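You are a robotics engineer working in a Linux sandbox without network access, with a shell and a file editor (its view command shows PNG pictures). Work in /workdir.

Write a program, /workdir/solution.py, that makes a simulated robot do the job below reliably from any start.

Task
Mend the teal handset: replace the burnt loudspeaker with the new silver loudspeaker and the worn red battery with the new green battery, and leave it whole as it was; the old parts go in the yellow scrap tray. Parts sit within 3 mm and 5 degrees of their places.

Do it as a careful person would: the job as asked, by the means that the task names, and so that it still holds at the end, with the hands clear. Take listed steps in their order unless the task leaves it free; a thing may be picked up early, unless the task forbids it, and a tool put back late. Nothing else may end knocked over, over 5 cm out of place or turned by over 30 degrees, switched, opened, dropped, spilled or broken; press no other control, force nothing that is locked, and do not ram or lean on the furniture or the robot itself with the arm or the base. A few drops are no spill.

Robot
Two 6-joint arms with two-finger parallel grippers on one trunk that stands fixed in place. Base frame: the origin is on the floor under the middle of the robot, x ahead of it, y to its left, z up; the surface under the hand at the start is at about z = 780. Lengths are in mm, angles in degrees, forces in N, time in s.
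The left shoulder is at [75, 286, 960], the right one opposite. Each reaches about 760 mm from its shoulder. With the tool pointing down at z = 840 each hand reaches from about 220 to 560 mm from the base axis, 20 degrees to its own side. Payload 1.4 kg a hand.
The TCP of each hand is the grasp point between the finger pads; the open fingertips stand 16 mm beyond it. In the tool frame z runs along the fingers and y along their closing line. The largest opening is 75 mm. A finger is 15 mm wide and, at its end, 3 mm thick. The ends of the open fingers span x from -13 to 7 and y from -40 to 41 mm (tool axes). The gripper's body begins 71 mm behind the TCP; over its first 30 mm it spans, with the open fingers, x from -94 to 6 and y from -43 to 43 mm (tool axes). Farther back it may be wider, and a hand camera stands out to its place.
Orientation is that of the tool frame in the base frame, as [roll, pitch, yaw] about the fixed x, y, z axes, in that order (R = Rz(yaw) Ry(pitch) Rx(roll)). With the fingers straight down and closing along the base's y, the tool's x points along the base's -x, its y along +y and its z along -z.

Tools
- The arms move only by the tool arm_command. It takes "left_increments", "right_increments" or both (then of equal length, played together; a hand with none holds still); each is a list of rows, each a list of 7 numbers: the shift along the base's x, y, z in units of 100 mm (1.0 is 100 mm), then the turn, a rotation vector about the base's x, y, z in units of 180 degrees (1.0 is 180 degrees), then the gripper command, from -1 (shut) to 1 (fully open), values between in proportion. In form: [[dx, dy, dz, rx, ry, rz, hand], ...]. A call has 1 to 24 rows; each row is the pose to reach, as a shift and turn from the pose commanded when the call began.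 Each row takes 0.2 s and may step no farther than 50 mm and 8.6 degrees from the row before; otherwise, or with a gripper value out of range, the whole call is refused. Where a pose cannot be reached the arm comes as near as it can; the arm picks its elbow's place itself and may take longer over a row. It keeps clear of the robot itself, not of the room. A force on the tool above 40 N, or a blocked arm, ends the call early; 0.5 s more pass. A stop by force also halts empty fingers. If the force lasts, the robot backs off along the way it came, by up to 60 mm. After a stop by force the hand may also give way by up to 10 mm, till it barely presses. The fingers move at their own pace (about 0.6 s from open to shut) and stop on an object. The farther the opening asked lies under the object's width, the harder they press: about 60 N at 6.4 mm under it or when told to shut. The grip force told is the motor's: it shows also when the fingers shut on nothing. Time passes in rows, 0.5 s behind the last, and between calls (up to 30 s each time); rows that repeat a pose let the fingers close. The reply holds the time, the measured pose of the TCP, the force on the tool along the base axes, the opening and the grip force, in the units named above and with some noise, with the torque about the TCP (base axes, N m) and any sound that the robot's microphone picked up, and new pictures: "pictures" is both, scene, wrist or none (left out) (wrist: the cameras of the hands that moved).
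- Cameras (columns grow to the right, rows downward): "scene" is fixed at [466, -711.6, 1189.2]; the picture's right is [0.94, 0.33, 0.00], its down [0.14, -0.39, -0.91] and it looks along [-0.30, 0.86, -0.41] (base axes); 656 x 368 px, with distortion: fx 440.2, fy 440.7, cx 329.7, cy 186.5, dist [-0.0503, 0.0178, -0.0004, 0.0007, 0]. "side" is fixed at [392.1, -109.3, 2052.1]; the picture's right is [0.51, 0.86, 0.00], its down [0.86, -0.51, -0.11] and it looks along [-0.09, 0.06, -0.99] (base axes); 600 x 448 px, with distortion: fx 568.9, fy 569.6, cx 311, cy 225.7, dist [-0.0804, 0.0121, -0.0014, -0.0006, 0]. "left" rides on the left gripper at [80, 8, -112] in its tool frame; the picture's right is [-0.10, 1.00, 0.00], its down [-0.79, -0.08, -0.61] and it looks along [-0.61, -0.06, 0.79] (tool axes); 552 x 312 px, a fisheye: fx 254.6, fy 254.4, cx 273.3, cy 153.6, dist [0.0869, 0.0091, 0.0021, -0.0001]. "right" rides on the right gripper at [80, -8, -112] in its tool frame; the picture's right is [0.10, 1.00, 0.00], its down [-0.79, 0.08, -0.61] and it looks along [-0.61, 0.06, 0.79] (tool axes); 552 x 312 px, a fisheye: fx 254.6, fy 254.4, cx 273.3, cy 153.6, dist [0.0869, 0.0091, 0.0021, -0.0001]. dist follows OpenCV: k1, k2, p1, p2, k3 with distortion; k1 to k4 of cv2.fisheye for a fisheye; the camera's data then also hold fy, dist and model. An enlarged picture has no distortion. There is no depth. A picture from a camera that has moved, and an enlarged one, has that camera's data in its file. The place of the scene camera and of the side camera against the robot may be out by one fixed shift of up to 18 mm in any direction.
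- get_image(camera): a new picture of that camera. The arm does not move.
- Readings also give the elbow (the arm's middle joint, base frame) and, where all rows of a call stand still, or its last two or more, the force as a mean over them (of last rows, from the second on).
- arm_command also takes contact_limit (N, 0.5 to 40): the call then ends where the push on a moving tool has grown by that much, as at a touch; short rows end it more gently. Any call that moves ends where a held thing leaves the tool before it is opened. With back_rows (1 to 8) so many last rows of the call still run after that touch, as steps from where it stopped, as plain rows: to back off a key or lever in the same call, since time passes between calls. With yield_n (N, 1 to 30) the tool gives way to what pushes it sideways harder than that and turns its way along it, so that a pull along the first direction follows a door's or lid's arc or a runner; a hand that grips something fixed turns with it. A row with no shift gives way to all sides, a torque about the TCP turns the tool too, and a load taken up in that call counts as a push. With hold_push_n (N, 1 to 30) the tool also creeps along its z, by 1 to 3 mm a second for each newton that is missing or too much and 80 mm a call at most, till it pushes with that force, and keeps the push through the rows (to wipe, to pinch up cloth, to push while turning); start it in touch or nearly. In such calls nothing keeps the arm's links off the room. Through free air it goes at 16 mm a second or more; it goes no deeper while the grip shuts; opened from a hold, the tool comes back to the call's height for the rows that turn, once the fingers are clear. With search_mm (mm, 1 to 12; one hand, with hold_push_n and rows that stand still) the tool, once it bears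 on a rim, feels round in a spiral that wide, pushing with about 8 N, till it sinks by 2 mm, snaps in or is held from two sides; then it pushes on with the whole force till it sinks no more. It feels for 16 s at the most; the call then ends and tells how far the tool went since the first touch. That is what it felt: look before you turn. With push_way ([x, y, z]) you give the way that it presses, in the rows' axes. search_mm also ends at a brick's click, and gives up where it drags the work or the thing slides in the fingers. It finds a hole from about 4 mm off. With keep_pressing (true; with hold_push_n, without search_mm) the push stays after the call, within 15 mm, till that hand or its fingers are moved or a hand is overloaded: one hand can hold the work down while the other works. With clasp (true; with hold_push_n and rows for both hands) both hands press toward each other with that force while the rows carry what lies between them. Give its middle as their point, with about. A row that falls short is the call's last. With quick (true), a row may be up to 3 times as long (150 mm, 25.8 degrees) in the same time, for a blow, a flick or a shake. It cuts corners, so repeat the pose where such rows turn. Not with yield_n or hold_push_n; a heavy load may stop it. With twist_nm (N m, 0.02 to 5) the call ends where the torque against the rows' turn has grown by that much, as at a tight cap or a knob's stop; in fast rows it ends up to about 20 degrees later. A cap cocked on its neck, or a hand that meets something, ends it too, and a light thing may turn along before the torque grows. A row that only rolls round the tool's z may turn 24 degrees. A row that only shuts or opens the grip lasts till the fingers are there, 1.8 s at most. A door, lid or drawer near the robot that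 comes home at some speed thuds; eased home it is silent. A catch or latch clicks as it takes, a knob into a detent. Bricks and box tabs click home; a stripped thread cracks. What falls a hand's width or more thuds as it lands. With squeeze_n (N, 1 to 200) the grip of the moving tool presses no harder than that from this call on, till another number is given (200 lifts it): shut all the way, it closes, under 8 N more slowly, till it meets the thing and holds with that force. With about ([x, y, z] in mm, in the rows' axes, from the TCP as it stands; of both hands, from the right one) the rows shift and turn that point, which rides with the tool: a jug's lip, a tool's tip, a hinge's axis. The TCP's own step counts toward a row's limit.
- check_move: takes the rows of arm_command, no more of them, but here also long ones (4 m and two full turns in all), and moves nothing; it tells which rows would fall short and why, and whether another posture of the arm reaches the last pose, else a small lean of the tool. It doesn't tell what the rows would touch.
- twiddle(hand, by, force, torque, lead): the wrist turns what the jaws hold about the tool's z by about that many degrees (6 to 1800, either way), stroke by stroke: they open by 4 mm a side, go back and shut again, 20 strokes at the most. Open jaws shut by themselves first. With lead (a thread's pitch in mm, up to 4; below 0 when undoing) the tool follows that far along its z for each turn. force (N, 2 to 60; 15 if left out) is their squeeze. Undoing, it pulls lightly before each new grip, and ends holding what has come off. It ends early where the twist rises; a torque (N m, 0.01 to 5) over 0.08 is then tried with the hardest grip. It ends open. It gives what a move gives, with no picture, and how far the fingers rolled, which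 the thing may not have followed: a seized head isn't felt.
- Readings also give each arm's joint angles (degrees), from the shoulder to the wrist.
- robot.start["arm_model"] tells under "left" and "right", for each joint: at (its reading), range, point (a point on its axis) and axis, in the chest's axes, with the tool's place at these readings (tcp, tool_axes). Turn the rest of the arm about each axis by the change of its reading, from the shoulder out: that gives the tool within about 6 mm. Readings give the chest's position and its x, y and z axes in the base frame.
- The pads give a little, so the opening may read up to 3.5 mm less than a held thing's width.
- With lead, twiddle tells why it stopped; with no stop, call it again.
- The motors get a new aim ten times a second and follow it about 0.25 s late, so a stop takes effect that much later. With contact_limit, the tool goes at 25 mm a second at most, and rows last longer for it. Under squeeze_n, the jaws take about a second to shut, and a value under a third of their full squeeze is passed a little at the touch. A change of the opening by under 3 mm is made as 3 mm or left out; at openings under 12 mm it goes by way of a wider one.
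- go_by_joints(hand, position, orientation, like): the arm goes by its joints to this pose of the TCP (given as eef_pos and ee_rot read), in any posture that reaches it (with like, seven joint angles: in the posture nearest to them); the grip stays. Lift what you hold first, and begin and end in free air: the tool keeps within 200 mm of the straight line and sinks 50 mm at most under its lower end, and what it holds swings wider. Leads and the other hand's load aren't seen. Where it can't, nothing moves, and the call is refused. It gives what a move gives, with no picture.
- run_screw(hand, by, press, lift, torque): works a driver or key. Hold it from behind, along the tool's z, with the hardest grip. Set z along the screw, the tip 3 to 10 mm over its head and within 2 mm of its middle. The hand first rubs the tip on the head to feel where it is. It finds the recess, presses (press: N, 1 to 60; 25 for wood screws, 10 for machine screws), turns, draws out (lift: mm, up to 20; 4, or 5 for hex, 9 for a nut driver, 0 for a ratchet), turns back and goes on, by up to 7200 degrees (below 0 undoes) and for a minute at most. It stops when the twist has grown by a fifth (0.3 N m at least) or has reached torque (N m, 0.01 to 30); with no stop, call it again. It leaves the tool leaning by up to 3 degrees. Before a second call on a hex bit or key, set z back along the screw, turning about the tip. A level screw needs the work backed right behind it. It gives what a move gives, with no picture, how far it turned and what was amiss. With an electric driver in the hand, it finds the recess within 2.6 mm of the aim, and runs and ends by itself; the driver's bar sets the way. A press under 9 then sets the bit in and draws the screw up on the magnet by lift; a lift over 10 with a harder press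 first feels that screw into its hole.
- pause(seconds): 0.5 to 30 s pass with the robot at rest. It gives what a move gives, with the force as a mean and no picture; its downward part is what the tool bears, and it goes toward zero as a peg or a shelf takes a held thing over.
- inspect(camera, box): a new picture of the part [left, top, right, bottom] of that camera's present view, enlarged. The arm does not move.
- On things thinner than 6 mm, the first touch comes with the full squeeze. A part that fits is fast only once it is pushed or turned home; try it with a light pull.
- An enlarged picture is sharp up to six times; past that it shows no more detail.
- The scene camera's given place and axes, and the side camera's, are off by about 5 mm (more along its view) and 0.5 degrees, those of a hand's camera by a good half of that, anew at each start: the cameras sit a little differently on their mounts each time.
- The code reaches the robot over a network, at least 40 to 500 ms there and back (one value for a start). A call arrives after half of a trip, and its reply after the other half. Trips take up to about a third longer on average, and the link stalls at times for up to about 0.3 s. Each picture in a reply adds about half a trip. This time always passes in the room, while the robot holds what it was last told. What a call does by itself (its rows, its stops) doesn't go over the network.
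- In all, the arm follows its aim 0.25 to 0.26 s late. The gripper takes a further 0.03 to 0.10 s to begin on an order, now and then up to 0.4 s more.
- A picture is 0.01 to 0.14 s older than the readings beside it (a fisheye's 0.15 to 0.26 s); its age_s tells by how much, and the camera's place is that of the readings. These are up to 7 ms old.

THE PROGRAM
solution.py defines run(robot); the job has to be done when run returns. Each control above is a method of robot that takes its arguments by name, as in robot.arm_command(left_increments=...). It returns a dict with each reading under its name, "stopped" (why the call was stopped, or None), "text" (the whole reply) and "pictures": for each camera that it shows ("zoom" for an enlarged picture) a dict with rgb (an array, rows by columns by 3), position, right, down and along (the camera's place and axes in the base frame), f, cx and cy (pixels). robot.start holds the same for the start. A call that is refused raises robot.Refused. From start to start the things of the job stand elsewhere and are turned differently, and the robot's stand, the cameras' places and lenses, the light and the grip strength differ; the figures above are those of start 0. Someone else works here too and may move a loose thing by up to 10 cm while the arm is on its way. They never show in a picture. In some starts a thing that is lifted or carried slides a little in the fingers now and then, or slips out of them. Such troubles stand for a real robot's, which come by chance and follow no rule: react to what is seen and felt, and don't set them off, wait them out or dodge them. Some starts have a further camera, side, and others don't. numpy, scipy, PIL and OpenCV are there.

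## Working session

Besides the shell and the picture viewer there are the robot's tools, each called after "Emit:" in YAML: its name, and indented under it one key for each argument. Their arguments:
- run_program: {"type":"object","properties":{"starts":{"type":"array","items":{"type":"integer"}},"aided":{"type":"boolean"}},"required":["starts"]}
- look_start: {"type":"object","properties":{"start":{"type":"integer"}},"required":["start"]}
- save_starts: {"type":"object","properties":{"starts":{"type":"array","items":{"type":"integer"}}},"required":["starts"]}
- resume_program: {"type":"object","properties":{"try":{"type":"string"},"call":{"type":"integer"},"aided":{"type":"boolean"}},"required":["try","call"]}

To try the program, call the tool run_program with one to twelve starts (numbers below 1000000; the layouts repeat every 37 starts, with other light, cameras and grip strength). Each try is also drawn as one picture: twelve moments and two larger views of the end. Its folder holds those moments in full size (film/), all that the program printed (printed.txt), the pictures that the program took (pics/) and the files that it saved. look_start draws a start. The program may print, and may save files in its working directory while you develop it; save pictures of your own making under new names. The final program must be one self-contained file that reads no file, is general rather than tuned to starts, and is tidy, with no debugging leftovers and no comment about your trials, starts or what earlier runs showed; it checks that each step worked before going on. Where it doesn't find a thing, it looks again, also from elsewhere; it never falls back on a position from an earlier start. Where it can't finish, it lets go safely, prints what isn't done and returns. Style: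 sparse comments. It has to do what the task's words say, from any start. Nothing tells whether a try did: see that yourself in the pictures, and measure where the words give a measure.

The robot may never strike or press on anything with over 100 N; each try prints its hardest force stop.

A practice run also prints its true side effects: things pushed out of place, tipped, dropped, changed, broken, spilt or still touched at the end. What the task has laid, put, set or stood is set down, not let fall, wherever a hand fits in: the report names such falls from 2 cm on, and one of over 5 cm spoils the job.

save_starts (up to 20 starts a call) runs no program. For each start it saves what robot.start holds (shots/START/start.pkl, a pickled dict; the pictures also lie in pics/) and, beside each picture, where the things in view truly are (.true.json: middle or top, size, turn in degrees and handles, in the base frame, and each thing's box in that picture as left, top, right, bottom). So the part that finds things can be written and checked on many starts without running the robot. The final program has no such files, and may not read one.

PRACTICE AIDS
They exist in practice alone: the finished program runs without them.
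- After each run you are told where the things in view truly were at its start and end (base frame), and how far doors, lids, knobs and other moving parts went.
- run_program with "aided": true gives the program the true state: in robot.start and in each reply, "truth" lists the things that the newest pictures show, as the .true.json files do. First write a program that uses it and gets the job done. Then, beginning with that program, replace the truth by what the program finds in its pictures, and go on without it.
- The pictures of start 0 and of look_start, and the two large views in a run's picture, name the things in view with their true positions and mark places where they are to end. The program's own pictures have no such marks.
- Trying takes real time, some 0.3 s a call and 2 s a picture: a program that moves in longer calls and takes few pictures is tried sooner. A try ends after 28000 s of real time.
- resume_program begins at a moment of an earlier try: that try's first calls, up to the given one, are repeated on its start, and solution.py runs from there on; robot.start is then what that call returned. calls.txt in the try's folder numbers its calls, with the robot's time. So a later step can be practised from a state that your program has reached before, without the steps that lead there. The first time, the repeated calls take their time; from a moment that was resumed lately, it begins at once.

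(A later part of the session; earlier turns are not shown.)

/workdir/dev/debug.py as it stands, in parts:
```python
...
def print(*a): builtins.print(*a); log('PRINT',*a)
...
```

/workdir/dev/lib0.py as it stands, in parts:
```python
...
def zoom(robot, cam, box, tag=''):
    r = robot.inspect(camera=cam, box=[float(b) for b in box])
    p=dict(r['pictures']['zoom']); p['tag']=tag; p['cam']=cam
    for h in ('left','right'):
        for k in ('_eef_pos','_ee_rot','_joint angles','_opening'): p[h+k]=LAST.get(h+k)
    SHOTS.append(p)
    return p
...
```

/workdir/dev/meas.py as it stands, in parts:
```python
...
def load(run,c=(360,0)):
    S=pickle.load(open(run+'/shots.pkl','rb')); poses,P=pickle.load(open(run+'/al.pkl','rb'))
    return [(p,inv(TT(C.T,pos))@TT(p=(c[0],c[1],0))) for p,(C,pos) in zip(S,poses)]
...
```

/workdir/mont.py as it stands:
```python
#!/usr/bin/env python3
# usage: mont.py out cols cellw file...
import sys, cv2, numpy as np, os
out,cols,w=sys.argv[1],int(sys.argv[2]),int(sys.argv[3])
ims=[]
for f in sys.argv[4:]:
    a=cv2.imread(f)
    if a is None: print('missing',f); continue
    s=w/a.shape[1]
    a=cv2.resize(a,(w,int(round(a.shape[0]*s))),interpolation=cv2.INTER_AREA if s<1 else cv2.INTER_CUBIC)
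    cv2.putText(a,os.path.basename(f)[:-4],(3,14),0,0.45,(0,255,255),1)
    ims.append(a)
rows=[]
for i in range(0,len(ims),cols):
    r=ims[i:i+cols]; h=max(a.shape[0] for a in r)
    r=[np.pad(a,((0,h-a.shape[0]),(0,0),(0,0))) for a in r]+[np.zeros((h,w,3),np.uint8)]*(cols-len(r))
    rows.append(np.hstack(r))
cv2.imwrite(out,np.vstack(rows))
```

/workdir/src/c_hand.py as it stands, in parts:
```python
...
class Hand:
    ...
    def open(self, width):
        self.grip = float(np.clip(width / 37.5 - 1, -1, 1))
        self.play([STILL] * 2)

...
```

```bash
cd /workdir && cat src/c_hand.py; sed -n 290,308p src/d_job.py; cat dev/debug.py; cat b.sh x.sh; cat dev/raw.py
```

```text
# ---------------------------------------------------------------- hands

CARRY = 43
STILL = np.zeros(6)


class Hand:
    """One arm. Its `pose` is that of the middle between the fingers' flat ends."""

    def __init__(self, robot, side):
        self.robot, self.side = robot, side
        self.sign = 1 if side == 'left' else -1
        self.offset, self.bend, self.tip = np.eye(4), np.eye(4), shift(z=16)
        self.grip, self.settled, self.resting, self.helping = 1.0, True, False, False
        self.load, self.held, self.stuck, self.pushed = None, None, False, STILL
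        self.seen_low, self.snapped = 0.0, False
        self.read(robot.start)
        self.aim, self.samples = self.tool, 1
        arm = robot.start['arm_model'][side]
        used = [j for j, (low, high) in enumerate(arm['range']) if high > low]
        self.axes, self.points, self.home_angles, self.limits = (
            np.array(arm[key], float)[used] for key in ('axis', 'point', 'at', 'range'))
        self.home = pose(np.transpose(arm['tool_axes']), arm['tcp'])
        self.chest = np.array(robot.start['chest position'])
        self.eye = View(robot.start['pictures'][side])
        self.mount = inv(self.tool) @ self.eye.camera

    def read(self, reply):
        axes = Rotation.from_euler('xyz', reply[self.side + '_ee_rot'], degrees=True).as_matrix()
        self.tool = pose(axes, reply[self.side + '_eef_pos'])
        self.force = np.array(reply[self.side + '_wrist_force'])
        self.opening = reply[self.side + '_opening']
        self.snapped |= 'snap' in reply['text']
        return reply

    @property
    def frame(self):
        """The tool's pose with the known errors of the readings taken out."""
        return self.offset @ self.tool @ self.bend

    @property
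    def pose(self):
        return self.frame @ self.tip

    def reading_for(self, goal):
        return inv(self.offset) @ goal @ inv(self.bend @ self.tip)

    def straighten(self, seen, yaw):
        """Learn the wrist's error from a level thing, and return where that thing then is."""
        wrist = self.frame @ shift(z=-150)
        swing = moved(wrist, np.r_[0, 0, 0, rotvec(turn(z=yaw) @ inv(seen))]) @ inv(wrist)
        self.bend = self.bend @ inv(self.frame) @ swing @ self.frame
        return swing @ seen

    def play(self, rows, **options):
        """Rows of shift (mm) and turn (degrees) from the pose commanded now."""
        sent = [[float(v) for v in (*np.divide(row[:3], 100), *np.divide(row[3:], 180), self.grip)] for row in rows]
        reply = self.read(self.robot.arm_command(**{self.side + '_increments': sent}, **options))
        self.resting = False
        if reply['stopped'] or 'out of reach' in reply['text']:
            self.aim, self.samples = self.tool, 0
        else:
            self.aim = moved(self.aim, rows[-1])
        self.settled = False
        self.check_load()
        return reply

    def check_load(self):
        part = self.load
        if part:
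            part.pose = self.pose @ inv(self.held)
            if self.opening < part.width - 4:
                part.pose = part.pose if self.stuck else part.lying(part.pose)
                self.load, self.stuck = None, False
                raise Trouble(f'the {part.name} slipped out of the fingers')

    def settle(self):
        """Wait till the arm has come to rest."""
        for _ in range(0 if self.settled else 5):
            before = self.tool
            self.read(self.robot.pause(seconds=0.5))
            if norm(difference(before, self.tool) * (1, 1, 1, 3, 3, 3)) < 0.8:
                break
        self.settled = True
        self.check_load()

    def move(self, goal, step=35.0):
        """Go through free air. The joints stick and slip, so the commanded pose is averaged over moves."""
        way = difference(self.aim, self.reading_for(goal))
        count = int(np.clip(np.ceil(max(norm(way[:3]) / step, norm(way[3:]) / 7.5)), 1, 24))
        if self.play([way * (k + 1) / count for k in range(count)])['stopped']:
            raise Trouble(f'the {self.side} hand was stopped on its way')
        self.settle()
        lag = difference(self.aim, self.tool)
        self.samples = 1 if norm(lag[:3]) > 5 else min(self.samples + 1, 3)
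        self.aim = moved(self.aim, lag / self.samples)

    def nudge(self, way, rows=2, **options):
        """Shift the commanded pose, also against what the hand touches."""
        way = np.r_[way, STILL][:6]
        return self.play([way * min(1, (k + 1) / rows) for k in range(rows + 1)], **options)

    def clear_height(self):
        if self.load:
            return TABLE + CARRY + self.held[2, 3] - self.load.bottom
        return TABLE + 70

    def rise(self):
        lack = self.clear_height() - self.pose[2, 3]
        if lack > 4:
            self.move(shift(z=lack) @ self.pose, step=10 if self.load else 25)

    def travel(self, goal):
        """Go over the things on the table to the goal, or to the clear height above it."""
        self.rise()
        goal = shift(z=max(0, self.clear_height() - goal[2, 3])) @ goal
        for _ in range(2):
            if norm(difference(self.pose, goal)) > 4:
                self.move(goal, step=20 if self.load else 35)

    def rest(self):
        if not self.resting:
            self.travel(shift(260, 480 * self.sign, TABLE + 170) @ self.grasp(0, 0, 0, 30))
            self.resting = True

    def open(self, width):
        self.grip = float(np.clip(width / 37.5 - 1, -1, 1))
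        self.play([STILL] * 2)

    def close_on(self, part):
        """Grip a part; where the fingers catch on its wider seat, try a little higher."""
        for _ in range(5):
            self.grip, self.seen_low = -1.0, 0.0
            for squeeze in part.squeezes:
                self.play([STILL] * 3, squeeze_n=squeeze)
            excess = self.opening - part.width
            if abs(excess) < 1.3:
                return
            self.open(part.spread)
            if excess < 0:
                break
            self.creep_up(0.7)
        raise Trouble(f'the grip on the {part.name} was not right')

    def creep_up(self, rise):
        top = self.pose[2, 3] + rise
        for _ in range(8):
            if self.pose[2, 3] < top:
                self.nudge((0, 0, 1))

    def deepen(self, part):
        """Slide the grip down a part's sides till the fingertips stand on something."""
        self.open(part.width + 3.5)
        self.push(np.array([0, 0, -1.5]), 5, 9)
        self.close_on(part)

    def touch_down(self):
        """Sink till what the hand holds stands on something."""
        for _ in range(5):
            before = self.pose[2, 3]
            if self.nudge((0, 0, -24), 12, contact_limit=10)['stopped'] and before - self.pose[2, 3] < 2:
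                return
            if self.pose[2, 3] < TABLE - 20:
                break
        raise Trouble('nothing to set the part down on')

    def release(self):
        part, self.load, self.stuck = self.load, None, False
        self.open(part.spread)
        self.rise()

    def strain(self, way):
        """Nudge against something, keeping count of how far."""
        reply = self.nudge(way)
        self.pushed = STILL if reply['stopped'] else self.pushed + np.r_[way, STILL][:6]
        return reply

    def push(self, way, force, depth):
        """Press on step by step, up to a force or a snap, and tell whether it snapped."""
        self.snapped = False
        while norm(self.pushed) < depth and not self.snapped:
            reply = self.strain(way)
            if reply['stopped'] or 'out of reach' in reply['text'] or self.force[2] > force:
                break
        return self.snapped

    def bear_down(self, ahead, force):
        """Press down with leaning fingers, so that they do not skid and the soft wrist does not sag."""
        start = self.tool
        for _ in range(15):
            thrust, enough = -self.force @ ahead, self.force[2] > force
            if enough and thrust < 6:
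                break
            back = 3.3 + 0.4 * np.clip(thrust - 1, -4, 10)
            self.strain(np.r_[-back * ahead - (0, 0, 0 if enough else 5), difference(self.tool, start)[3:].clip(-2, 2)])

    def pull(self, force):
        """Pull upwards step by step, up to a force, and tell whether the load came free."""
        start = self.pose[2, 3]
        while self.stuck and self.pushed[2] < 40 and self.pose[2, 3] < start + 9:
            reply = self.strain((0, 0, 2.5))
            if 'pop' in reply['text'] or (self.pose[2, 3] > start + 5 and abs(self.force[2]) < 5):
                self.stuck, self.pushed = False, STILL
            elif reply['stopped'] or -self.force[2] > force:
                break
        self.ease()
        return not self.stuck

    def ease(self):
        """Take back the push or pull."""
        back, self.pushed = -self.pushed * (0.85, 0.85, 1, 1, 1, 1), STILL
        if back.any():
            self.nudge(back, int(norm(back) / 6) + 1)
            self.aim, self.samples = self.tool, 0

    def view(self, picture):
        view = View(picture)
        view.camera = self.frame @ inv(self.tool) @ view.camera
        self.hide_in(view)
        return view

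    def hide_in(self, view):
        view.hidden += [apply(inv(view.camera) @ self.pose, solid) for solid in finger_solids(self.opening)]

    def look_around(self):
        return self.view(self.robot.get_image(camera=self.side)['pictures'][self.side])

    def look(self, points, margin=14):
        """An enlarged picture of these points."""
        self.settle()
        u = self.eye.pixels(apply(inv(self.frame @ self.mount), points))
        margin = np.maximum(margin, 36 - np.ptp(u, axis=0) / 2)
        low = np.clip(u.min(0) - margin, 0, self.eye.size - 40)
        high = np.clip(u.max(0) + margin, low + 40, self.eye.size)
        return self.view(self.robot.inspect(camera=self.side, box=[float(v) for v in (*low, *high)])['pictures']['zoom'])

    def raised(self, part, T, rise):
        """A part's pose, slid along the camera's line of sight till it is so much higher."""
        ray = (self.frame @ self.mount)[:3, 3] - apply(T, part.middle)
        return shift(*(ray * rise / ray[2])) @ T

    def find_tips(self):
        """Measure where the fingertips are for the camera, against a plain teal spot."""
        self.open(24)
        view = self.look(apply(self.pose, [(x, y, 0) for x in (-22, 18) for y in (-25, 25)]), 0)
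        view.hidden = []
        found = max((fit(view, pad_edges(self.opening), self.pose @ shift(x=x), (60, 40, 30, 20, 10, 6, 3), stiff=100)
                     for x in (-9, -3, 3)), key=merit)
        tip = inv(self.frame) @ found.pose
        if found.share < 0.75 or norm(tip[:3, 3] - (0, 0, 16)) > 15:
            raise Trouble(f'the {self.side} fingertips were not made out')
        self.tip = shift(*tip[:3, 3])

    def grasp(self, y, z, lean, yaw=0):
        """Pose of the fingers across a part, with their lowest corner at z. They lean away from the camera."""
        above = shift(0, y, z + 5.3 * np.sin(np.radians(lean))) @ turn(z=self.sign * (yaw - 90)) @ DOWN
        return above @ shift(x=-min(0.12 * lean, 2.4)) @ turn(y=-lean)

    def angles(self, tool):
        """The joint angles at which the tool reads this pose, or None."""
        goal, q = shift(*-self.chest) @ tool, np.array([30.0, 45, 70, 60, 90, -45])
        for _ in range(25):
            T, lines = np.eye(4), []
            for axis, point, angle in zip(self.axes, self.points, q - self.home_angles):
                lines.append((T[:3, :3] @ axis, apply(T, point)))
                spin = cv2.Rodrigues(axis * np.radians(angle))[0]
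                T = T @ pose(spin, point - spin @ point)
            T = T @ self.home
            miss = difference(T, goal) * (1, 1, 1, 3, 3, 3)
            if norm(miss) < 0.5:
                return q
            axes, points = np.array(lines).transpose(1, 0, 2)
            J = np.c_[np.radians(np.cross(axes, T[:3, 3] - points)), 3 * axes].T
            q = q + np.linalg.solve(J.T @ J + 0.05 * np.eye(len(q)), J.T @ miss).clip(-15, 15)
        return None

    def reaches(self, goal, spare=0):
        """Whether the arm takes this pose with its elbow bent and its joints, as read and in truth, off their stops."""
        for tool, slack in ((goal @ inv(self.tip), 8 + spare), (self.reading_for(goal), 4)):
            q = self.angles(tool)
            if q is None or q[2] < 38 or (q < self.limits[:, 0] + slack).any() or (q > self.limits[:, 1] - slack).any():
                return False
        return True

    def lean_for(self, places, y, z, yaw=0, most=40, spare=0):
        """The least lean with which a part can be gripped at all these places, and lifted."""
        for lean in range(0, most + 1, 2):
            grasp = self.grasp(y, z, lean, yaw)
            if all(self.reaches(shift(z=h) @ place @ grasp, spare) for h in (30, 0) for place in places):
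                return lean
        return None

    def plan(self, part, start, goals, most_yaw=30):
        """How a part is moved most upright to one of the goals, or None."""
        plans = []
        for goal, hand, yaw in product(goals, self.hands, [yaw for yaw in part.widths if yaw <= most_yaw]):
            y = part.right_y if hand.sign < 0 and self.on_handset(part, goal) else part.grip[0]
            lean = hand.lean_for([start, goal], y, part.grip[1], yaw)
            if lean is not None:
                plans.append(Plan(lean, yaw, y, hand, goal))
        return min(plans, key=lambda plan: max(plan.lean, part.lean - 16) + plan.yaw / 10, default=None)

    def relay(self, part, start, goals, most_yaw=30):
        """The two plans that move a part most upright by way of a spot on the table, or None twice."""
        relays = [(self.plan(part, start, [spot], most_yaw), self.plan(part, spot, goals)) for spot in self.free_spots(part)]
        return min(filter(all, relays), key=lambda legs: legs[0].lean + legs[1].lean, default=(None, None))

    def fetch(self, part, goals):
        """Take a part with a hand that can bring it to one of the goals, by way of the table if that is better."""
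        start = self.handset.pose if part in self.inside else part.pose

# ======== development only
import pickle, sys, time, builtins, traceback, os
np.set_printoptions(precision=2, suppress=True, linewidth=190)
LOG=open('log.txt','w') if __name__!='__main__' else sys.stdout
def log(*a,**k): builtins.print(*a,file=LOG,flush=True)
def print(*a): builtins.print(*a); log('PRINT',*a)
SHOTS=[]; CALLS=[0]; LAST={}; TRUTH={}; ALL=[0]; JOB=[None]
def overlay(view,model,P,name):
    T=inv(view.camera)@P; im=cv2.resize(view.rgb[...,::-1],None,fx=1.5,fy=1.5)
    for e in model:
        pts,u,n=visible(view,T,e)
        if not len(pts): continue
        q,ok=strongest(view,e,u,n,2); ok&=norm(q-u,axis=1)<1.3
        for a,g in zip(u,ok): cv2.circle(im,tuple(((a+.5)*1.5*8-4).astype(int)),10,(0,255,0) if g else (0,0,255),-1,cv2.LINE_AA,3)
    cv2.imwrite(name,im,[cv2.IMWRITE_JPEG_QUALITY,85])
_match=match
def match(view,model,guess,yaws=(-6,-3,0,3,6)):
    r=_match(view,model,guess,yaws); view.fits=getattr(view,'fits',[])+[(guess,r)]
    c=np.concatenate([e.points for e in model]).mean(0); d=inv(guess)@r.pose
    if hasattr(view,'n') and JOB[0]:
        log('      see v%d c%d %s %s %.2f %d'%(view.n,CALLS[0],view.side[0],LAST.get('thing'),r.share,r.count),'at',apply(r.pose,c)-[0,0,780],rotvec(r.pose),'moved',apply(d,c)-c)
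        view.thing=LAST.get('thing'); view.inside=[p.name for p in JOB[0].inside]
        if r.share<.88 or ALL[0]: overlay(view,model,r.pose,'v%03d%s.jpg'%(view.n,'r'*(len(view.fits)-1)))
    return r
_fit=fit
def fit(view,model,guess,radii=(12,6,3,2),stiff=.5):
    r=_fit(view,model,guess,radii,stiff)
    if stiff==100 and hasattr(view,'n'): log('      tips v%d %.2f'%(view.n,r.share),(inv(view.pose)@r.pose)[:3,3])
    return r
_view=Hand.view
def view(self,p):
    v=_view(self,p); v.n=len(SHOTS); v.side=self.side; v.pose=self.pose; v.opening=self.opening; v.call=CALLS[0]; v.truth=dict(TRUTH); 
    if SHOTS: SHOTS[-1]=pack(SHOTS[-1])
    SHOTS.append(v); return v
def pack(v):
    if isinstance(v,dict): return v
    d={k:x for k,x in v.__dict__.items() if k not in ('channels','rgb','fits')}; d['png']=cv2.imencode('.jpg',v.rgb,[cv2.IMWRITE_JPEG_QUALITY,97])[1]; d['fits']=[(g,tuple(r)) for g,r in getattr(v,'fits',[])]; return d
Hand.view=view
_see=Job.see
def see(self,hand,thing,*g): LAST['thing']=thing.name.replace(' ','_'); return _see(self,hand,thing,*g)
Job.see=see
_misfit=Job.misfit
def misfit(self,hand,part):
    m=_misfit(self,hand,part); log('    misfit',part.name,m,'F',hand.force,'held' if hand.load else '',hand.held[:3,3] if hand.load else ''); return m
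Job.misfit=misfit
def wrap(cls,name):
    f=getattr(cls,name)
    def g(self,*a,**k):
        log('  *',name,'c%d'%CALLS[0],*[getattr(x,'name',getattr(x,'side',x if isinstance(x,(int,float)) else '%s lean %d yaw %d'%(x.hand.side,x.lean,x.yaw) if isinstance(x,Plan) else '')) for x in ((self,) if cls is Hand else ())+a])
        return f(self,*a,**k)
    setattr(cls,name,g)
for n in ('calibrate','find','take','gauge','pull_off','hold_down','lay','insert','seat','let_go','park','discard','install','carry_over'): wrap(Job,n)
_sound=Job.sound
def sound(self,hand,part,grasp):
    log('  * sound c%d'%CALLS[0]); e=_sound(self,hand,part,grasp); log('    SOUNDED',part.name,hand.side,'%.2f'%(e+part.grip[1]-17)); return e
Job.sound=sound
_ft=Hand.find_tips
def find_tips(self,*a): log('    correct',self.side,'bend',rotvec(self.bend),'offset',self.offset[:3,3]); _ft(self,*a)
Hand.find_tips=find_tips
_persist=Job.persist
def persist(self,step,*a):
    state={'call':CALLS[0],'hands':[{k:v for k,v in h.__dict__.items() if k not in ('robot','eye','load')} for h in self.hands],'poses':[t.pose for t in self.parts+[self.tray,self.handset]],'inside':[self.parts.index(p) for p in self.inside],'block':self.block,'aside':self.aside}
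    STATES.append(state); log('STEP',len(STATES)-1,'call',CALLS[0]); return _persist(self,step,*a)
Job.persist=persist; STATES=[]
class Spy:
    def __init__(s,robot): s._r=robot; s.start=robot.start; s.Refused=robot.Refused; s.note(robot.start)
    def note(s,r):
        for t in r.get('truth') or []:
            if 'centre' in t: TRUTH[t['name']]=t
    def slip(s,k,kw):
        if k!='arm_command' or not DROPS: return None
        side='left' if 'left_increments' in kw else 'right'; key=side+'_increments'; rows=np.array(kw[key]); hand=JOB[0].hands[side=='right']; part=hand.load
        if not part or hand.stuck: return None
        name=(part.name.split()[0],'out' if part.name.split()[0] in ('red','burnt') or len(STATES)<=8 else 'in')
        if name not in DROPS: return None
        if (np.linalg.norm(rows[-1,:2])<.4 if DROPS[name]>0 else np.linalg.norm(rows[-1,:2])>.1 or rows[-1,2]<.07): return None
        tag=DROPS[name]; share=abs(DROPS.pop(name)); n=max(1,int(np.ceil(len(rows)*share))); part_rows=[list(map(float,np.r_[rows[-1,:6]*share*(i+1)/n,-1])) for i in range(n)]
        s._r.arm_command(**{key:part_rows}); s._r.arm_command(**{key:[[0]*6+[min(1,(part.width+10)/37.5-1)]]*3}); r=s._r.arm_command(**{key:[[0]*6+[-1]]*3}); CALLS[0]+=2
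        r['stopped']='slip'; builtins.print('DROP',*name,tag); log('DROP',name,tag); return r
    def __getattr__(s,k):
        f=getattr(s._r,k)
        def g(**kw):
            r=s.slip(k,kw) or f(**kw); CALLS[0]+=1; s.note(r)
            if k=='arm_command':
                side='left' if 'left_increments' in kw else 'right'; rows=kw[side+'_increments']
                extra=[l[:260] for l in r['text'].split('\n') if not l.startswith(('left_','right_','chest','t:','stops so far','truth')) and 'joints allow' not in l and l.strip()]
                extra=[l.replace("the force on the tool changed by as much as was asked; the commanded pose now lies on the row's line, as far along as the tool got",'touch') for l in extra]
                log('        c%d %s t%.0f n%d'%(CALLS[0],side[0],r['t'],len(rows)),np.round(np.array(rows[-1][:3])*100,1),'->',np.array(r[side+'_eef_pos'])-[0,0,780],'F',np.array(r[side+'_wrist_force']),'op',r[side+'_opening'],'q%.0f/%.0f'%tuple(r[side+'_joint angles'][3:5]),'L%.0f'%np.degrees(np.arccos(-Rotation.from_euler('xyz',r[side+'_ee_rot'],degrees=True).as_matrix()[2,2])),*[' > '+l for l in extra])
            if k=='pause': log('        c%d pause'%CALLS[0],*[np.array(r[x+'_eef_pos'])-[0,0,780] for x in [LAST.get('side','left')]])
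            else: LAST['side']=side if k=='arm_command' else LAST.get('side','left')
            return r
        return g
def dump():
    out=[pack(v) for v in SHOTS]
    pickle.dump(out,open('shots.pkl','wb')); pickle.dump(STATES,open('states.pkl','wb'))
def loadshots(run):
    out=[]
    for d in pickle.load(open(run+'/shots.pkl','rb')):
        v=View.__new__(View); v.__dict__.update(d); v.channels={}
        if 'png' in d: v.rgb=cv2.imdecode(d['png'],1)
        out.append(v)
    return out
RESUME=None; STOP=None; HELP=False; DROPS={}
def random_drops(robot,n):
    import random; R=random.Random(int(robot.start['left_eef_pos'][0]*10+robot.start['right_eef_pos'][1]*1000)+SEED)
    for k in R.sample([('cover','out'),('red','out'),('inner','out'),('burnt','out'),('silver','in'),('inner','in'),('green','in'),('cover','in')],n): DROPS[k]=round(R.uniform(.02,1),2) if R.random()>LIFT else -round(R.uniform(.3,1),2)
HALT=False; NDROPS=0; SEED=0; LIFT=.5
_pull=Hand.pull
def pull(self,force):
    if HALT and force>20:
        r=self.robot.inspect(camera='scene',box=[130,60,480,300]); cv2.imwrite('a.png',r['pictures']['zoom']['rgb'][...,::-1]); raise KeyError('halt')
    return False if HELP and force<20 else _pull(self,force)
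Hand.pull=pull
_init=Job.__init__
def init(self,robot):
    JOB[0]=self
    if RESUME:
        now=robot.start; robot.start=pickle.load(open('/workdir/shots/%d/start.pkl'%int(RESUME[0].split('start')[1]),'rb'))
    _init(self,robot)
    if RESUME:
        STATES.extend(pickle.load(open('/workdir/runs/%s/states.pkl'%RESUME[0],'rb'))[:RESUME[1]+1]); st=STATES.pop(); CALLS[0]=st['call']
        for h,d in zip(self.hands,st['hands']): h.__dict__.update(d); h.read(now); h.pushed=STILL
        for t,p in zip(self.parts+[self.tray,self.handset],st['poses']): t.pose=p
        self.set_inside([self.parts[i] for i in st['inside']]); self.block=st['block']; self.aside=st.get('aside',0)
Job.__init__=init
_steps=Job.steps
def steps(self): return _steps(self)[RESUME[1] if RESUME else 0:STOP]
Job.steps=steps
_run=run
def run(robot):
    t=time.time(); random_drops(robot,NDROPS)
    try: _run(Spy(robot))
    except Exception: log(traceback.format_exc()); builtins.print(traceback.format_exc()[-600:])
    finally: log('real time',time.time()-t,'calls',CALLS[0],'pictures',len(SHOTS)); dump()
VEER=[0]
_sound2=Job.sound
def sound2(self,hand,part,grasp):
    if VEER[0]>0: VEER[0]-=1; self.blocked(part,part)
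    return _sound2(self,hand,part,grasp)
Job.sound=sound2
#!/bin/bash
# ./b.sh ['python statements']  : development build
cd /workdir; cat src/*.py dev/debug.py > solution.py; echo "$1" >> solution.py; python3 -m py_compile solution.py
#!/bin/bash
cd /workdir; cat src/*.py dev/debug.py $1 > /tmp/x_$$.py; shift; python3 /tmp/x_$$.py "$@"
# raw pictures: x.sh dev/raw.py cols cellw run:n ...
out=[]; C={}
for a in sys.argv[3:]:
    run,n=a.split(':'); run=run.replace('_','_start')
    if run not in C: C[run]=loadshots('runs/'+run)
    v=C[run][int(n)]; f='/tmp/%s_%s.jpg'%(run,n); out.append(f); cv2.imwrite(f,v.rgb[...,::-1])
import subprocess; subprocess.run(['python3','mont.py','/tmp/m.jpg']+sys.argv[1:3]+out)
```

```bash
cd /workdir && cat runs/080_start103/printed.txt; cat runs/080_start107/printed.txt; ls runs/080_start103 runs/080_start103/pics | head -30; grep -n "" runs/080_start103/calls.txt | sed -n 1,5p; wc -l runs/080_start103/calls.txt
```

```text
Trouble: the holder was not made out.
Trouble: the holder was not made out.
Trouble: the holder was not made out.
Trouble: the holder was not made out.
Trouble: the holder was not made out.
Trouble: the holder was not made out.
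Trouble: the holder was not made out.
Trouble: the holder was not made out.
Trouble: the holder was not made out.
Trouble: the green battery does not lie in its seat.
The handset is mended and the old parts are in the scrap tray.
Trouble: the holder was not made out.
The handset is mended and the old parts are in the scrap tray.
runs/080_start103:
calls.txt
film
film.png
pics
printed.txt
solution.py

runs/080_start103/pics:
000_left.json
000_left.png
000_right.json
000_right.png
000_scene.json
000_scene.png
000_side.json
000_side.png
006_zoom.json
006_zoom.png
009_zoom.json
009_zoom.png
013_zoom.json
013_zoom.png
019_zoom.json
019_zoom.png
025_zoom.json
025_zoom.png
032_zoom.json
032_zoom.png
036_zoom.json
1:1 3.4 s arm_command
2:2 4.6 s pause
3:3 7.9 s arm_command
4:4 9.1 s pause
5:5 9.3 s inspect
1015 runs/080_start103/calls.txt
```

```bash
cd /workdir && cat > /tmp/l.py <<'E'
import json,glob,sys
for r in sys.argv[1:]:
    for f in sorted(glob.glob(f'runs/{r}/pics/*zoom.json')):
        d=json.load(open(f))
        a=d['along']; p=d['position']
        if p[2]<960 and abs(a[2])>0.0:
            pass
        print(f.split('/')[-1][:4],[round(x) for x in p],[round(x,2) for x in a], d.get('camera',''))
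E
python3 /tmp/l.py 080_start103 | sed -n 1,90p; cat runs/080_start103/pics/006_zoom.json
```

```text
006_ [514, -206, 981] [-0.05, 0.72, -0.7] 
009_ [526, -205, 971] [-0.1, 0.78, -0.62] 
013_ [522, -219, 974] [-0.07, 0.62, -0.78] 
019_ [520, -216, 966] [-0.07, 0.61, -0.79] 
025_ [530, -466, 959] [0.25, 0.81, -0.53] 
032_ [401, 7, 931] [0.65, -0.68, -0.34] 
036_ [408, 6, 919] [0.61, -0.73, -0.29] 
041_ [377, 12, 914] [0.61, -0.74, -0.27] 
047_ [376, 14, 904] [0.62, -0.74, -0.26] 
053_ [519, 183, 962] [-0.14, -0.87, -0.48] 
055_ [519, 183, 962] [-0.14, -0.87, -0.48] 
059_ [492, 194, 986] [-0.11, -0.71, -0.7] 
061_ [492, 194, 986] [-0.11, -0.71, -0.7] 
069_ [523, -198, 980] [-0.07, 0.74, -0.67] 
072_ [521, -171, 959] [-0.08, 0.67, -0.74] 
076_ [521, -170, 938] [-0.08, 0.66, -0.74] 
079_ [523, -168, 930] [-0.07, 0.67, -0.74] 
083_ [521, -169, 928] [-0.08, 0.66, -0.74] 
088_ [522, -169, 930] [-0.07, 0.67, -0.74] 
091_ [520, -169, 927] [-0.07, 0.67, -0.74] 
095_ [520, -169, 928] [-0.07, 0.67, -0.74] 
098_ [522, -169, 931] [-0.07, 0.67, -0.74] 
1001 [415, -127, 922] [-0.07, 0.62, -0.78] 
1004 [416, -126, 911] [-0.07, 0.62, -0.78] 
1007 [415, -125, 910] [-0.07, 0.62, -0.78] 
1011 [416, -126, 951] [-0.07, 0.62, -0.78] 
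1015 [518, -186, 951] [-0.07, 0.61, -0.79] 
1016 [518, -186, 951] [-0.07, 0.61, -0.79] 
1020 [521, -183, 952] [-0.08, 0.61, -0.79] 
1021 [521, -183, 952] [-0.08, 0.61, -0.79] 
1024 [519, -181, 946] [-0.08, 0.6, -0.79] 
1025 [519, -181, 946] [-0.08, 0.6, -0.79] 
1028 [519, -181, 939] [-0.08, 0.61, -0.79] 
1029 [519, -181, 939] [-0.08, 0.61, -0.79] 
102_ [522, -169, 930] [-0.07, 0.67, -0.74] 
1037 [518, -182, 976] [-0.08, 0.73, -0.67] 
1038 [518, -182, 976] [-0.08, 0.73, -0.67] 
1039 [518, -182, 976] [-0.08, 0.73, -0.67] 
1058 [521, -188, 972] [-0.08, 0.76, -0.64] 
1059 [521, -188, 972] [-0.08, 0.76, -0.64] 
1060 [521, -188, 972] [-0.08, 0.76, -0.64] 
1066 [532, 227, 967] [-0.09, -0.85, -0.52] 
1070 [537, 218, 949] [-0.1, -0.91, -0.4] 
1074 [532, 222, 964] [-0.1, -0.85, -0.51] 
1077 [536, 248, 966] [-0.1, -0.84, -0.54] 
117_ [389, 40, 933] [0.0, -0.85, -0.53] 
129_ [520, -189, 972] [-0.08, 0.76, -0.65] 
132_ [524, -172, 956] [-0.08, 0.69, -0.72] 
137_ [522, -173, 935] [-0.08, 0.69, -0.72] 
140_ [522, -173, 928] [-0.07, 0.69, -0.72] 
143_ [522, -173, 925] [-0.08, 0.69, -0.72] 
154_ [390, 41, 934] [-0.0, -0.85, -0.53] 
165_ [520, -189, 971] [-0.07, 0.76, -0.65] 
170_ [521, -177, 952] [-0.08, 0.72, -0.69] 
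173_ [522, -175, 935] [-0.08, 0.72, -0.69] 
176_ [522, -175, 924] [-0.08, 0.72, -0.69] 
180_ [522, -175, 923] [-0.08, 0.71, -0.69] 
193_ [388, 39, 934] [-0.0, -0.85, -0.53] 
205_ [520, -186, 972] [-0.08, 0.76, -0.65] 
208_ [522, -172, 956] [-0.08, 0.7, -0.71] 
211_ [520, -172, 935] [-0.08, 0.69, -0.72] 
215_ [520, -171, 925] [-0.08, 0.69, -0.72] 
227_ [389, 41, 935] [-0.0, -0.85, -0.53] 
238_ [519, -186, 973] [-0.08, 0.76, -0.65] 
242_ [521, -170, 957] [-0.08, 0.7, -0.71] 
245_ [521, -169, 938] [-0.08, 0.69, -0.71] 
249_ [520, -168, 925] [-0.09, 0.69, -0.72] 
252_ [521, -167, 926] [-0.08, 0.69, -0.72] 
263_ [386, 40, 934] [0.0, -0.85, -0.53] 
274_ [519, -185, 974] [-0.08, 0.76, -0.65] 
277_ [521, -173, 955] [-0.08, 0.72, -0.69] 
280_ [521, -172, 934] [-0.09, 0.72, -0.69] 
283_ [521, -171, 924] [-0.08, 0.72, -0.69] 
286_ [520, -170, 922] [-0.08, 0.72, -0.69] 
289_ [521, -170, 923] [-0.08, 0.72, -0.69] 
300_ [388, 40, 932] [-0.0, -0.85, -0.53] 
312_ [520, -185, 974] [-0.08, 0.76, -0.65] 
315_ [520, -173, 951] [-0.08, 0.72, -0.69] 
319_ [520, -171, 933] [-0.08, 0.72, -0.69] 
322_ [520, -170, 923] [-0.08, 0.72, -0.69] 
333_ [389, 41, 935] [-0.0, -0.85, -0.53] 
366_ [521, -170, 942] [-0.08, 0.72, -0.69] 
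382_ [522, -197, 979] [-0.07, 0.74, -0.67] 
385_ [523, -206, 940] [-0.08, 0.8, -0.59] 
388_ [523, -207, 919] [-0.08, 0.81, -0.59] 
391_ [524, -209, 909] [-0.08, 0.81, -0.59] 
394_ [523, -208, 908] [-0.08, 0.81, -0.59] 
398_ [524, -208, 926] [-0.08, 0.81, -0.59] 
414_ [404, 178, 988] [-0.11, -0.68, -0.73] 
417_ [404, 178, 988] [-0.11, -0.68, -0.73] 
{"position": [514.4, -205.7, 980.9], "right": [-0.9956, -0.0917, -0.0182], "down": [-0.0769, 0.6927, 0.7171], "along": [-0.0532, 0.7155, -0.6966], "f": 747.1, "cx": 231.4, "cy": 514.5, "age_s": 0.185}
```

```bash
cd /workdir && P=runs/080_start103/pics; python3 mont.py /tmp/m.jpg 2 760 $P/117_zoom.png $P/154_zoom.png $P/300_zoom.png $P/333_zoom.png
```

```text
(no output)
```

View /tmp/m.jpg

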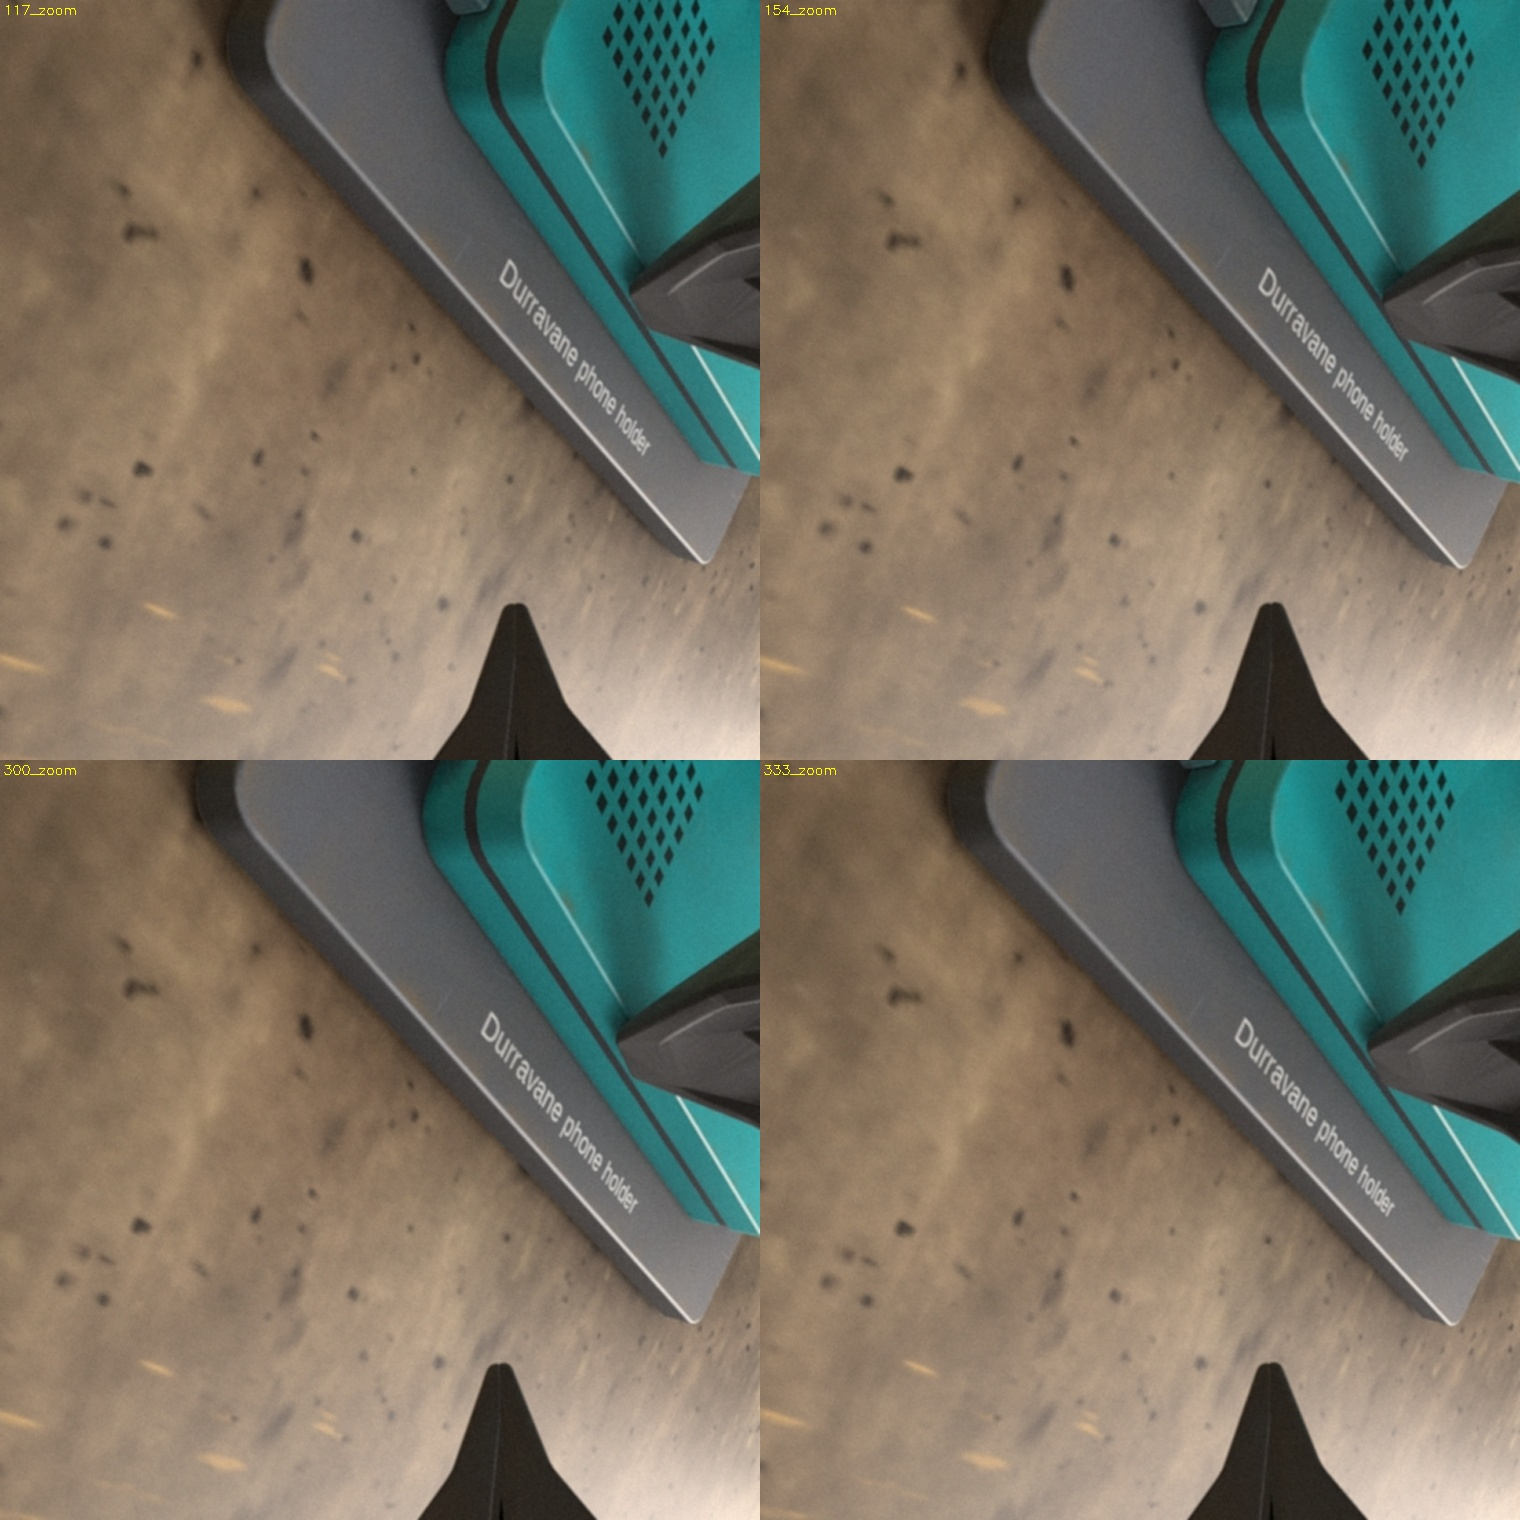

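```bash
cd /workdir && cp -r src src_old6 && cp solution.py solution_080.py && ./b.sh 'TRIES=3; STOP=7'
```

```text
(no output)
```

Emit:
run_program:
  starts: [103,107]

```text
start 103: the program ran to its end; ended at 199 s after 149 calls; force stops 0; side effects: none; picture: runs/081_start103/film.png
truly, at the start (base frame, mm): silver loudspeaker middle [580.0, -281.0, 797.0], turned -109.0 degrees; green battery middle [561.0, -336.0, 797.0], turned -109.0 degrees; teal handset middle [510.0, -100.0, 797.0], turned -90.0 degrees; inner frame middle [510.0, -100.0, 805.0], turned -90.0 degrees; teal cover middle [510.0, -100.0, 809.0], turned -90.0 degrees; yellow scrap tray top [505.0, 90.0, 784.0], turned -90.0 degrees; yellow scrap tray middle [505.0, 90.0, 790.0], turned -90.0 degrees; steel phone holder middle [510.0, -100.0, 789.0], turned -90.0 degrees; spares block middle [563.0, -313.0, 787.0], turned -109.0 degrees; speaker board middle [625.0, -100.0, 781.0], turned -90.0 degrees; soldering iron middle [665.0, 26.0, 811.0], turned 0.0 degrees; iron rest middle [665.0, 35.0, 800.0], turned -90.0 degrees
truly, at the end (base frame, mm): silver loudspeaker middle [580.0, -281.0, 797.0], turned -109.0 degrees; green battery middle [561.0, -336.0, 797.0], turned -109.0 degrees; teal handset middle [510.0, -99.0, 797.0], turned -90.0 degrees; inner frame middle [510.0, -99.0, 805.0], turned -90.0 degrees; teal cover middle [510.0, -99.0, 809.0], turned -90.0 degrees; yellow scrap tray top [505.0, 90.0, 784.0], turned -90.0 degrees; spares block middle [563.0, -313.0, 787.0], turned -109.0 degrees
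truly, parts that move: station heat knob turns from -120 (shut) to 120 (open) degrees: -120 at the start, -120 to -120 on the way, -120 at the end
Trouble: the holder was not made out.
Trouble: the holder was not made out.
Trouble: the holder was not made out.
Not done: take the cover off; scrap the red battery; take the inner frame off.

start 107: the program ran to its end; ended at 197 s after 186 calls; force stops 0; side effects: none; picture: runs/081_start107/film.png
truly, at the start (base frame, mm): silver loudspeaker middle [476.0, -71.0, 797.0], turned -112.0 degrees; green battery middle [454.0, -125.0, 797.0], turned -112.0 degrees; teal handset middle [410.0, 100.0, 797.0], turned -90.0 degrees; inner frame middle [410.0, 100.0, 805.0], turned -90.0 degrees; teal cover middle [410.0, 100.0, 809.0], turned -90.0 degrees; yellow scrap tray top [405.0, 290.0, 784.0], turned -90.0 degrees; yellow scrap tray middle [405.0, 290.0, 790.0], turned -90.0 degrees; steel phone holder middle [410.0, 100.0, 789.0], turned -90.0 degrees; soldering iron middle [565.0, 226.0, 811.0], turned 0.0 degrees; speaker board middle [525.0, 100.0, 781.0], turned -90.0 degrees; iron rest middle [565.0, 235.0, 800.0], turned -90.0 degrees; spares block middle [457.0, -102.0, 787.0], turned -112.0 degrees
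truly, at the end (base frame, mm): silver loudspeaker middle [476.0, -71.0, 797.0], turned -112.0 degrees; green battery middle [454.0, -125.0, 797.0], turned -112.0 degrees; teal handset middle [410.0, 100.0, 797.0], turned -90.0 degrees; inner frame middle [305.0, 162.0, 786.0], turned -90.0 degrees; teal cover middle [303.0, 303.0, 784.0], turned -90.0 degrees; worn red battery middle [405.0, 265.0, 787.0], turned -90.0 degrees; yellow scrap tray top [405.0, 290.0, 784.0], turned -90.0 degrees; yellow scrap tray middle [405.0, 290.0, 790.0], turned -90.0 degrees; iron cord middle [552.0, 498.0, 786.0]; soldering iron middle [565.0, 226.0, 811.0], turned 0.0 degrees; SIM adapter middle [632.0, 523.0, 781.0], turned 4.0 degrees; iron rest middle [565.0, 235.0, 800.0], turned -90.0 degrees; steel phone holder middle [410.0, 100.0, 789.0], turned -90.0 degrees; spares block middle [457.0, -102.0, 787.0], turned -112.0 degrees; plastic card middle [666.0, 556.0, 780.0], turned -178.0 degrees
The handset is mended and the old parts are in the scrap tray.
```

```bash
cd /workdir && grep -v "^        c" runs/081_start103/log.txt | cut -c1-200 | head -70; ls runs/081_start103/*.jpg; grep -h " holder " runs/081_start107/log.txt
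```

```text
STEP 0 call 0
  * let_go c0
  * calibrate c0 right
  * find c0 handset 
      see v0 c6 r handset 0.99 386 at [512.75 -91.03  26.23] [ 0.44 -1.72  3.08] moved [ 5.68 11.98  5.39]
      see v1 c10 r handset 1.00 343 at [514.89 -93.24  25.39] [ 0.53 -2.06  2.79] moved [ 1.99 -2.33 -0.89]
      see v2 c13 r handset 1.00 352 at [504.42 -94.27  21.45] [-0.57  0.43  2.53] moved [-2.48  1.33  0.61]
    correct right bend [-2.01  0.47  0.51] offset [ 0.    0.   -4.23]
      tips v3 0.68 [ 2.91  0.8  -4.4 ]
      tips v3 1.00 [ 1.71  0.8  -4.48]
      tips v3 1.00 [ 1.71  0.8  -4.48]
STEP 1 call 18
  * let_go c18
  * find c20 green battery
      see v4 c23 r green_battery 1.00 135 at [ 555.58 -331.71   18.16] [ -0.78  -0.06 -15.47] moved [-8.97  6.65 12.23]
STEP 2 call 23
  * let_go c23
  * calibrate c23 left
  * find c23 handset 
      see v5 c28 l handset 0.99 347 at [ 509.29 -108.37   39.19] [-3.23 -3.96 -1.91] moved [  1.7  -12.98  18.36]
      see v6 c31 l handset 0.99 351 at [ 509.05 -108.51   39.92] [-3.39 -4.25 -2.06] moved [-0.18 -0.19  0.73]
      see v7 c35 l handset 0.99 349 at [506.4  -94.27  20.68] [-0.09 -0.04  2.88] moved [-0.5   1.24 -0.16]
    correct left bend [-2.11  5.37 -4.45] offset [ 5.69 -3.55 -9.53]
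      tips v8 0.93 [ 5.15  1.18 -6.47]
      tips v8 0.93 [ 5.15  1.18 -6.47]
      tips v8 0.93 [ 5.15  1.18 -6.47]
STEP 3 call 40
  * let_go c40
  * find c42 scrap tray
      see v9 c46 l scrap_tray 0.43 46 at [531.39  61.69  10.06] [2.17 0.05 2.75] moved [16.35  6.21 -8.94]
      see v11 c48 l scrap_tray 0.45 58 at [522.67  68.92  -5.03] [-5.01 -2.2  91.18] moved [-10.78   6.65 -24.03]
      see v12 c51 l scrap_tray 0.40 45 at [498.05 100.96  17.37] [ 1.06 -6.19  2.13] moved [ 6.99 -0.47 -1.63]
      see v14 c53 l scrap_tray 0.90 104 at [528.85 102.21  20.42] [ 1.85 -3.66  1.91] moved [-0.2   1.11  1.42]
STEP 4 call 53
  * let_go c53
  * park c53 cover
  * take c53 cover right lean 4 yaw 0
  * find c53 handset 
      see v15 c58 r handset 1.00 356 at [506.09 -94.67  21.14] [-0.19  0.22  2.73] moved [-0.83  0.86  0.3 ]
      see v16 c61 r handset 1.00 308 at [506.63 -93.8   21.1 ] [-0.19  0.46  2.54] moved [ 0.58  0.84 -0.03]
      see v17 c64 r handset 0.99 283 at [506.77 -93.06  21.32] [-0.06  0.43  2.6 ] moved [0.17 0.73 0.22]
      see v18 c67 r handset 0.99 284 at [506.6  -92.75  21.57] [0.01 0.41 2.6 ] moved [-0.16  0.32  0.25]
  * pull_off c68 right
  * hold_down c74 left 16
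      see v19 c77 l holder 0.30 39 at [498.54 -65.48  38.2 ] [0.19 1.1  8.34] moved [-5.88 29.97 23.86]
PRINT Trouble: the holder was not made out.
  * let_go c77
  * park c84 cover
  * take c84 cover right lean 6 yaw 0
  * find c84 cover 
      see v20 c87 r cover 1.00 194 at [507.95 -89.81  29.41] [0.11 0.3  2.79] moved [ 0.33 -0.99 -0.36]
      see v21 c90 r cover 1.00 197 at [507.5  -89.51  29.09] [-0.02  0.57  2.66] moved [-0.43  0.32 -0.32]
      see v22 c93 r cover 1.00 202 at [507.28 -88.31  29.28] [-0.01  0.62  2.76] moved [-0.16  1.21  0.19]
      see v23 c96 r cover 1.00 203 at [507.45 -88.02  29.5 ] [-0.04  0.66  2.75] moved [0.18 0.28 0.22]
      see v24 c99 r cover 0.99 202 at [507.97 -88.41  29.18] [-0.1   0.73  2.7 ] moved [ 0.51 -0.42 -0.31]
  * pull_off c100 right
  * hold_down c106 left 16
      see v25 c110 l holder 0.25 33 at [498.93 -66.21  38.6 ] [0.11 1.4  8.33] moved [-5.53 29.22 24.25]
PRINT Trouble: the holder was not made out.
  * let_go c110
  * park c117 cover
  * take c117 cover right lean 6 yaw 0
  * find c117 cover 
      see v26 c120 r cover 1.00 192 at [508.12 -90.37  29.3 ] [0.08 0.31 2.74] moved [ 0.51 -2.27  0.01]
      see v27 c123 r cover 1.00 198 at [507.89 -89.4   29.14] [-0.01  0.61  2.65] moved [-0.19  0.98 -0.16]
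      see v28 c126 r cover 1.00 202 at [507.53 -88.45  29.27] [-0.01  0.64  2.74] moved [-0.31  0.97  0.13]
      see v29 c130 r cover 1.00 203 at [507.59 -88.43  29.33] [-0.    0.68  2.72] moved [0.06 0.01 0.06]
  * pull_off c131 right
  * hold_down c136 left 16
      see v30 c139 l holder 0.29 39 at [495.47 -66.24  43.86] [-0.48  0.23  7.93] moved [-9.03 29.35 29.49]
runs/081_start103/v009.jpg
runs/081_start103/v011.jpg
runs/081_start103/v012.jpg
runs/081_start103/v019.jpg
runs/081_start103/v025.jpg
runs/081_start103/v030.jpg
      see v37 c147 r holder 1.00 147 at [413.29 113.15  39.71] [ 3.39 -4.66 -0.89] moved [ 7.81 12.64 26.85]
```

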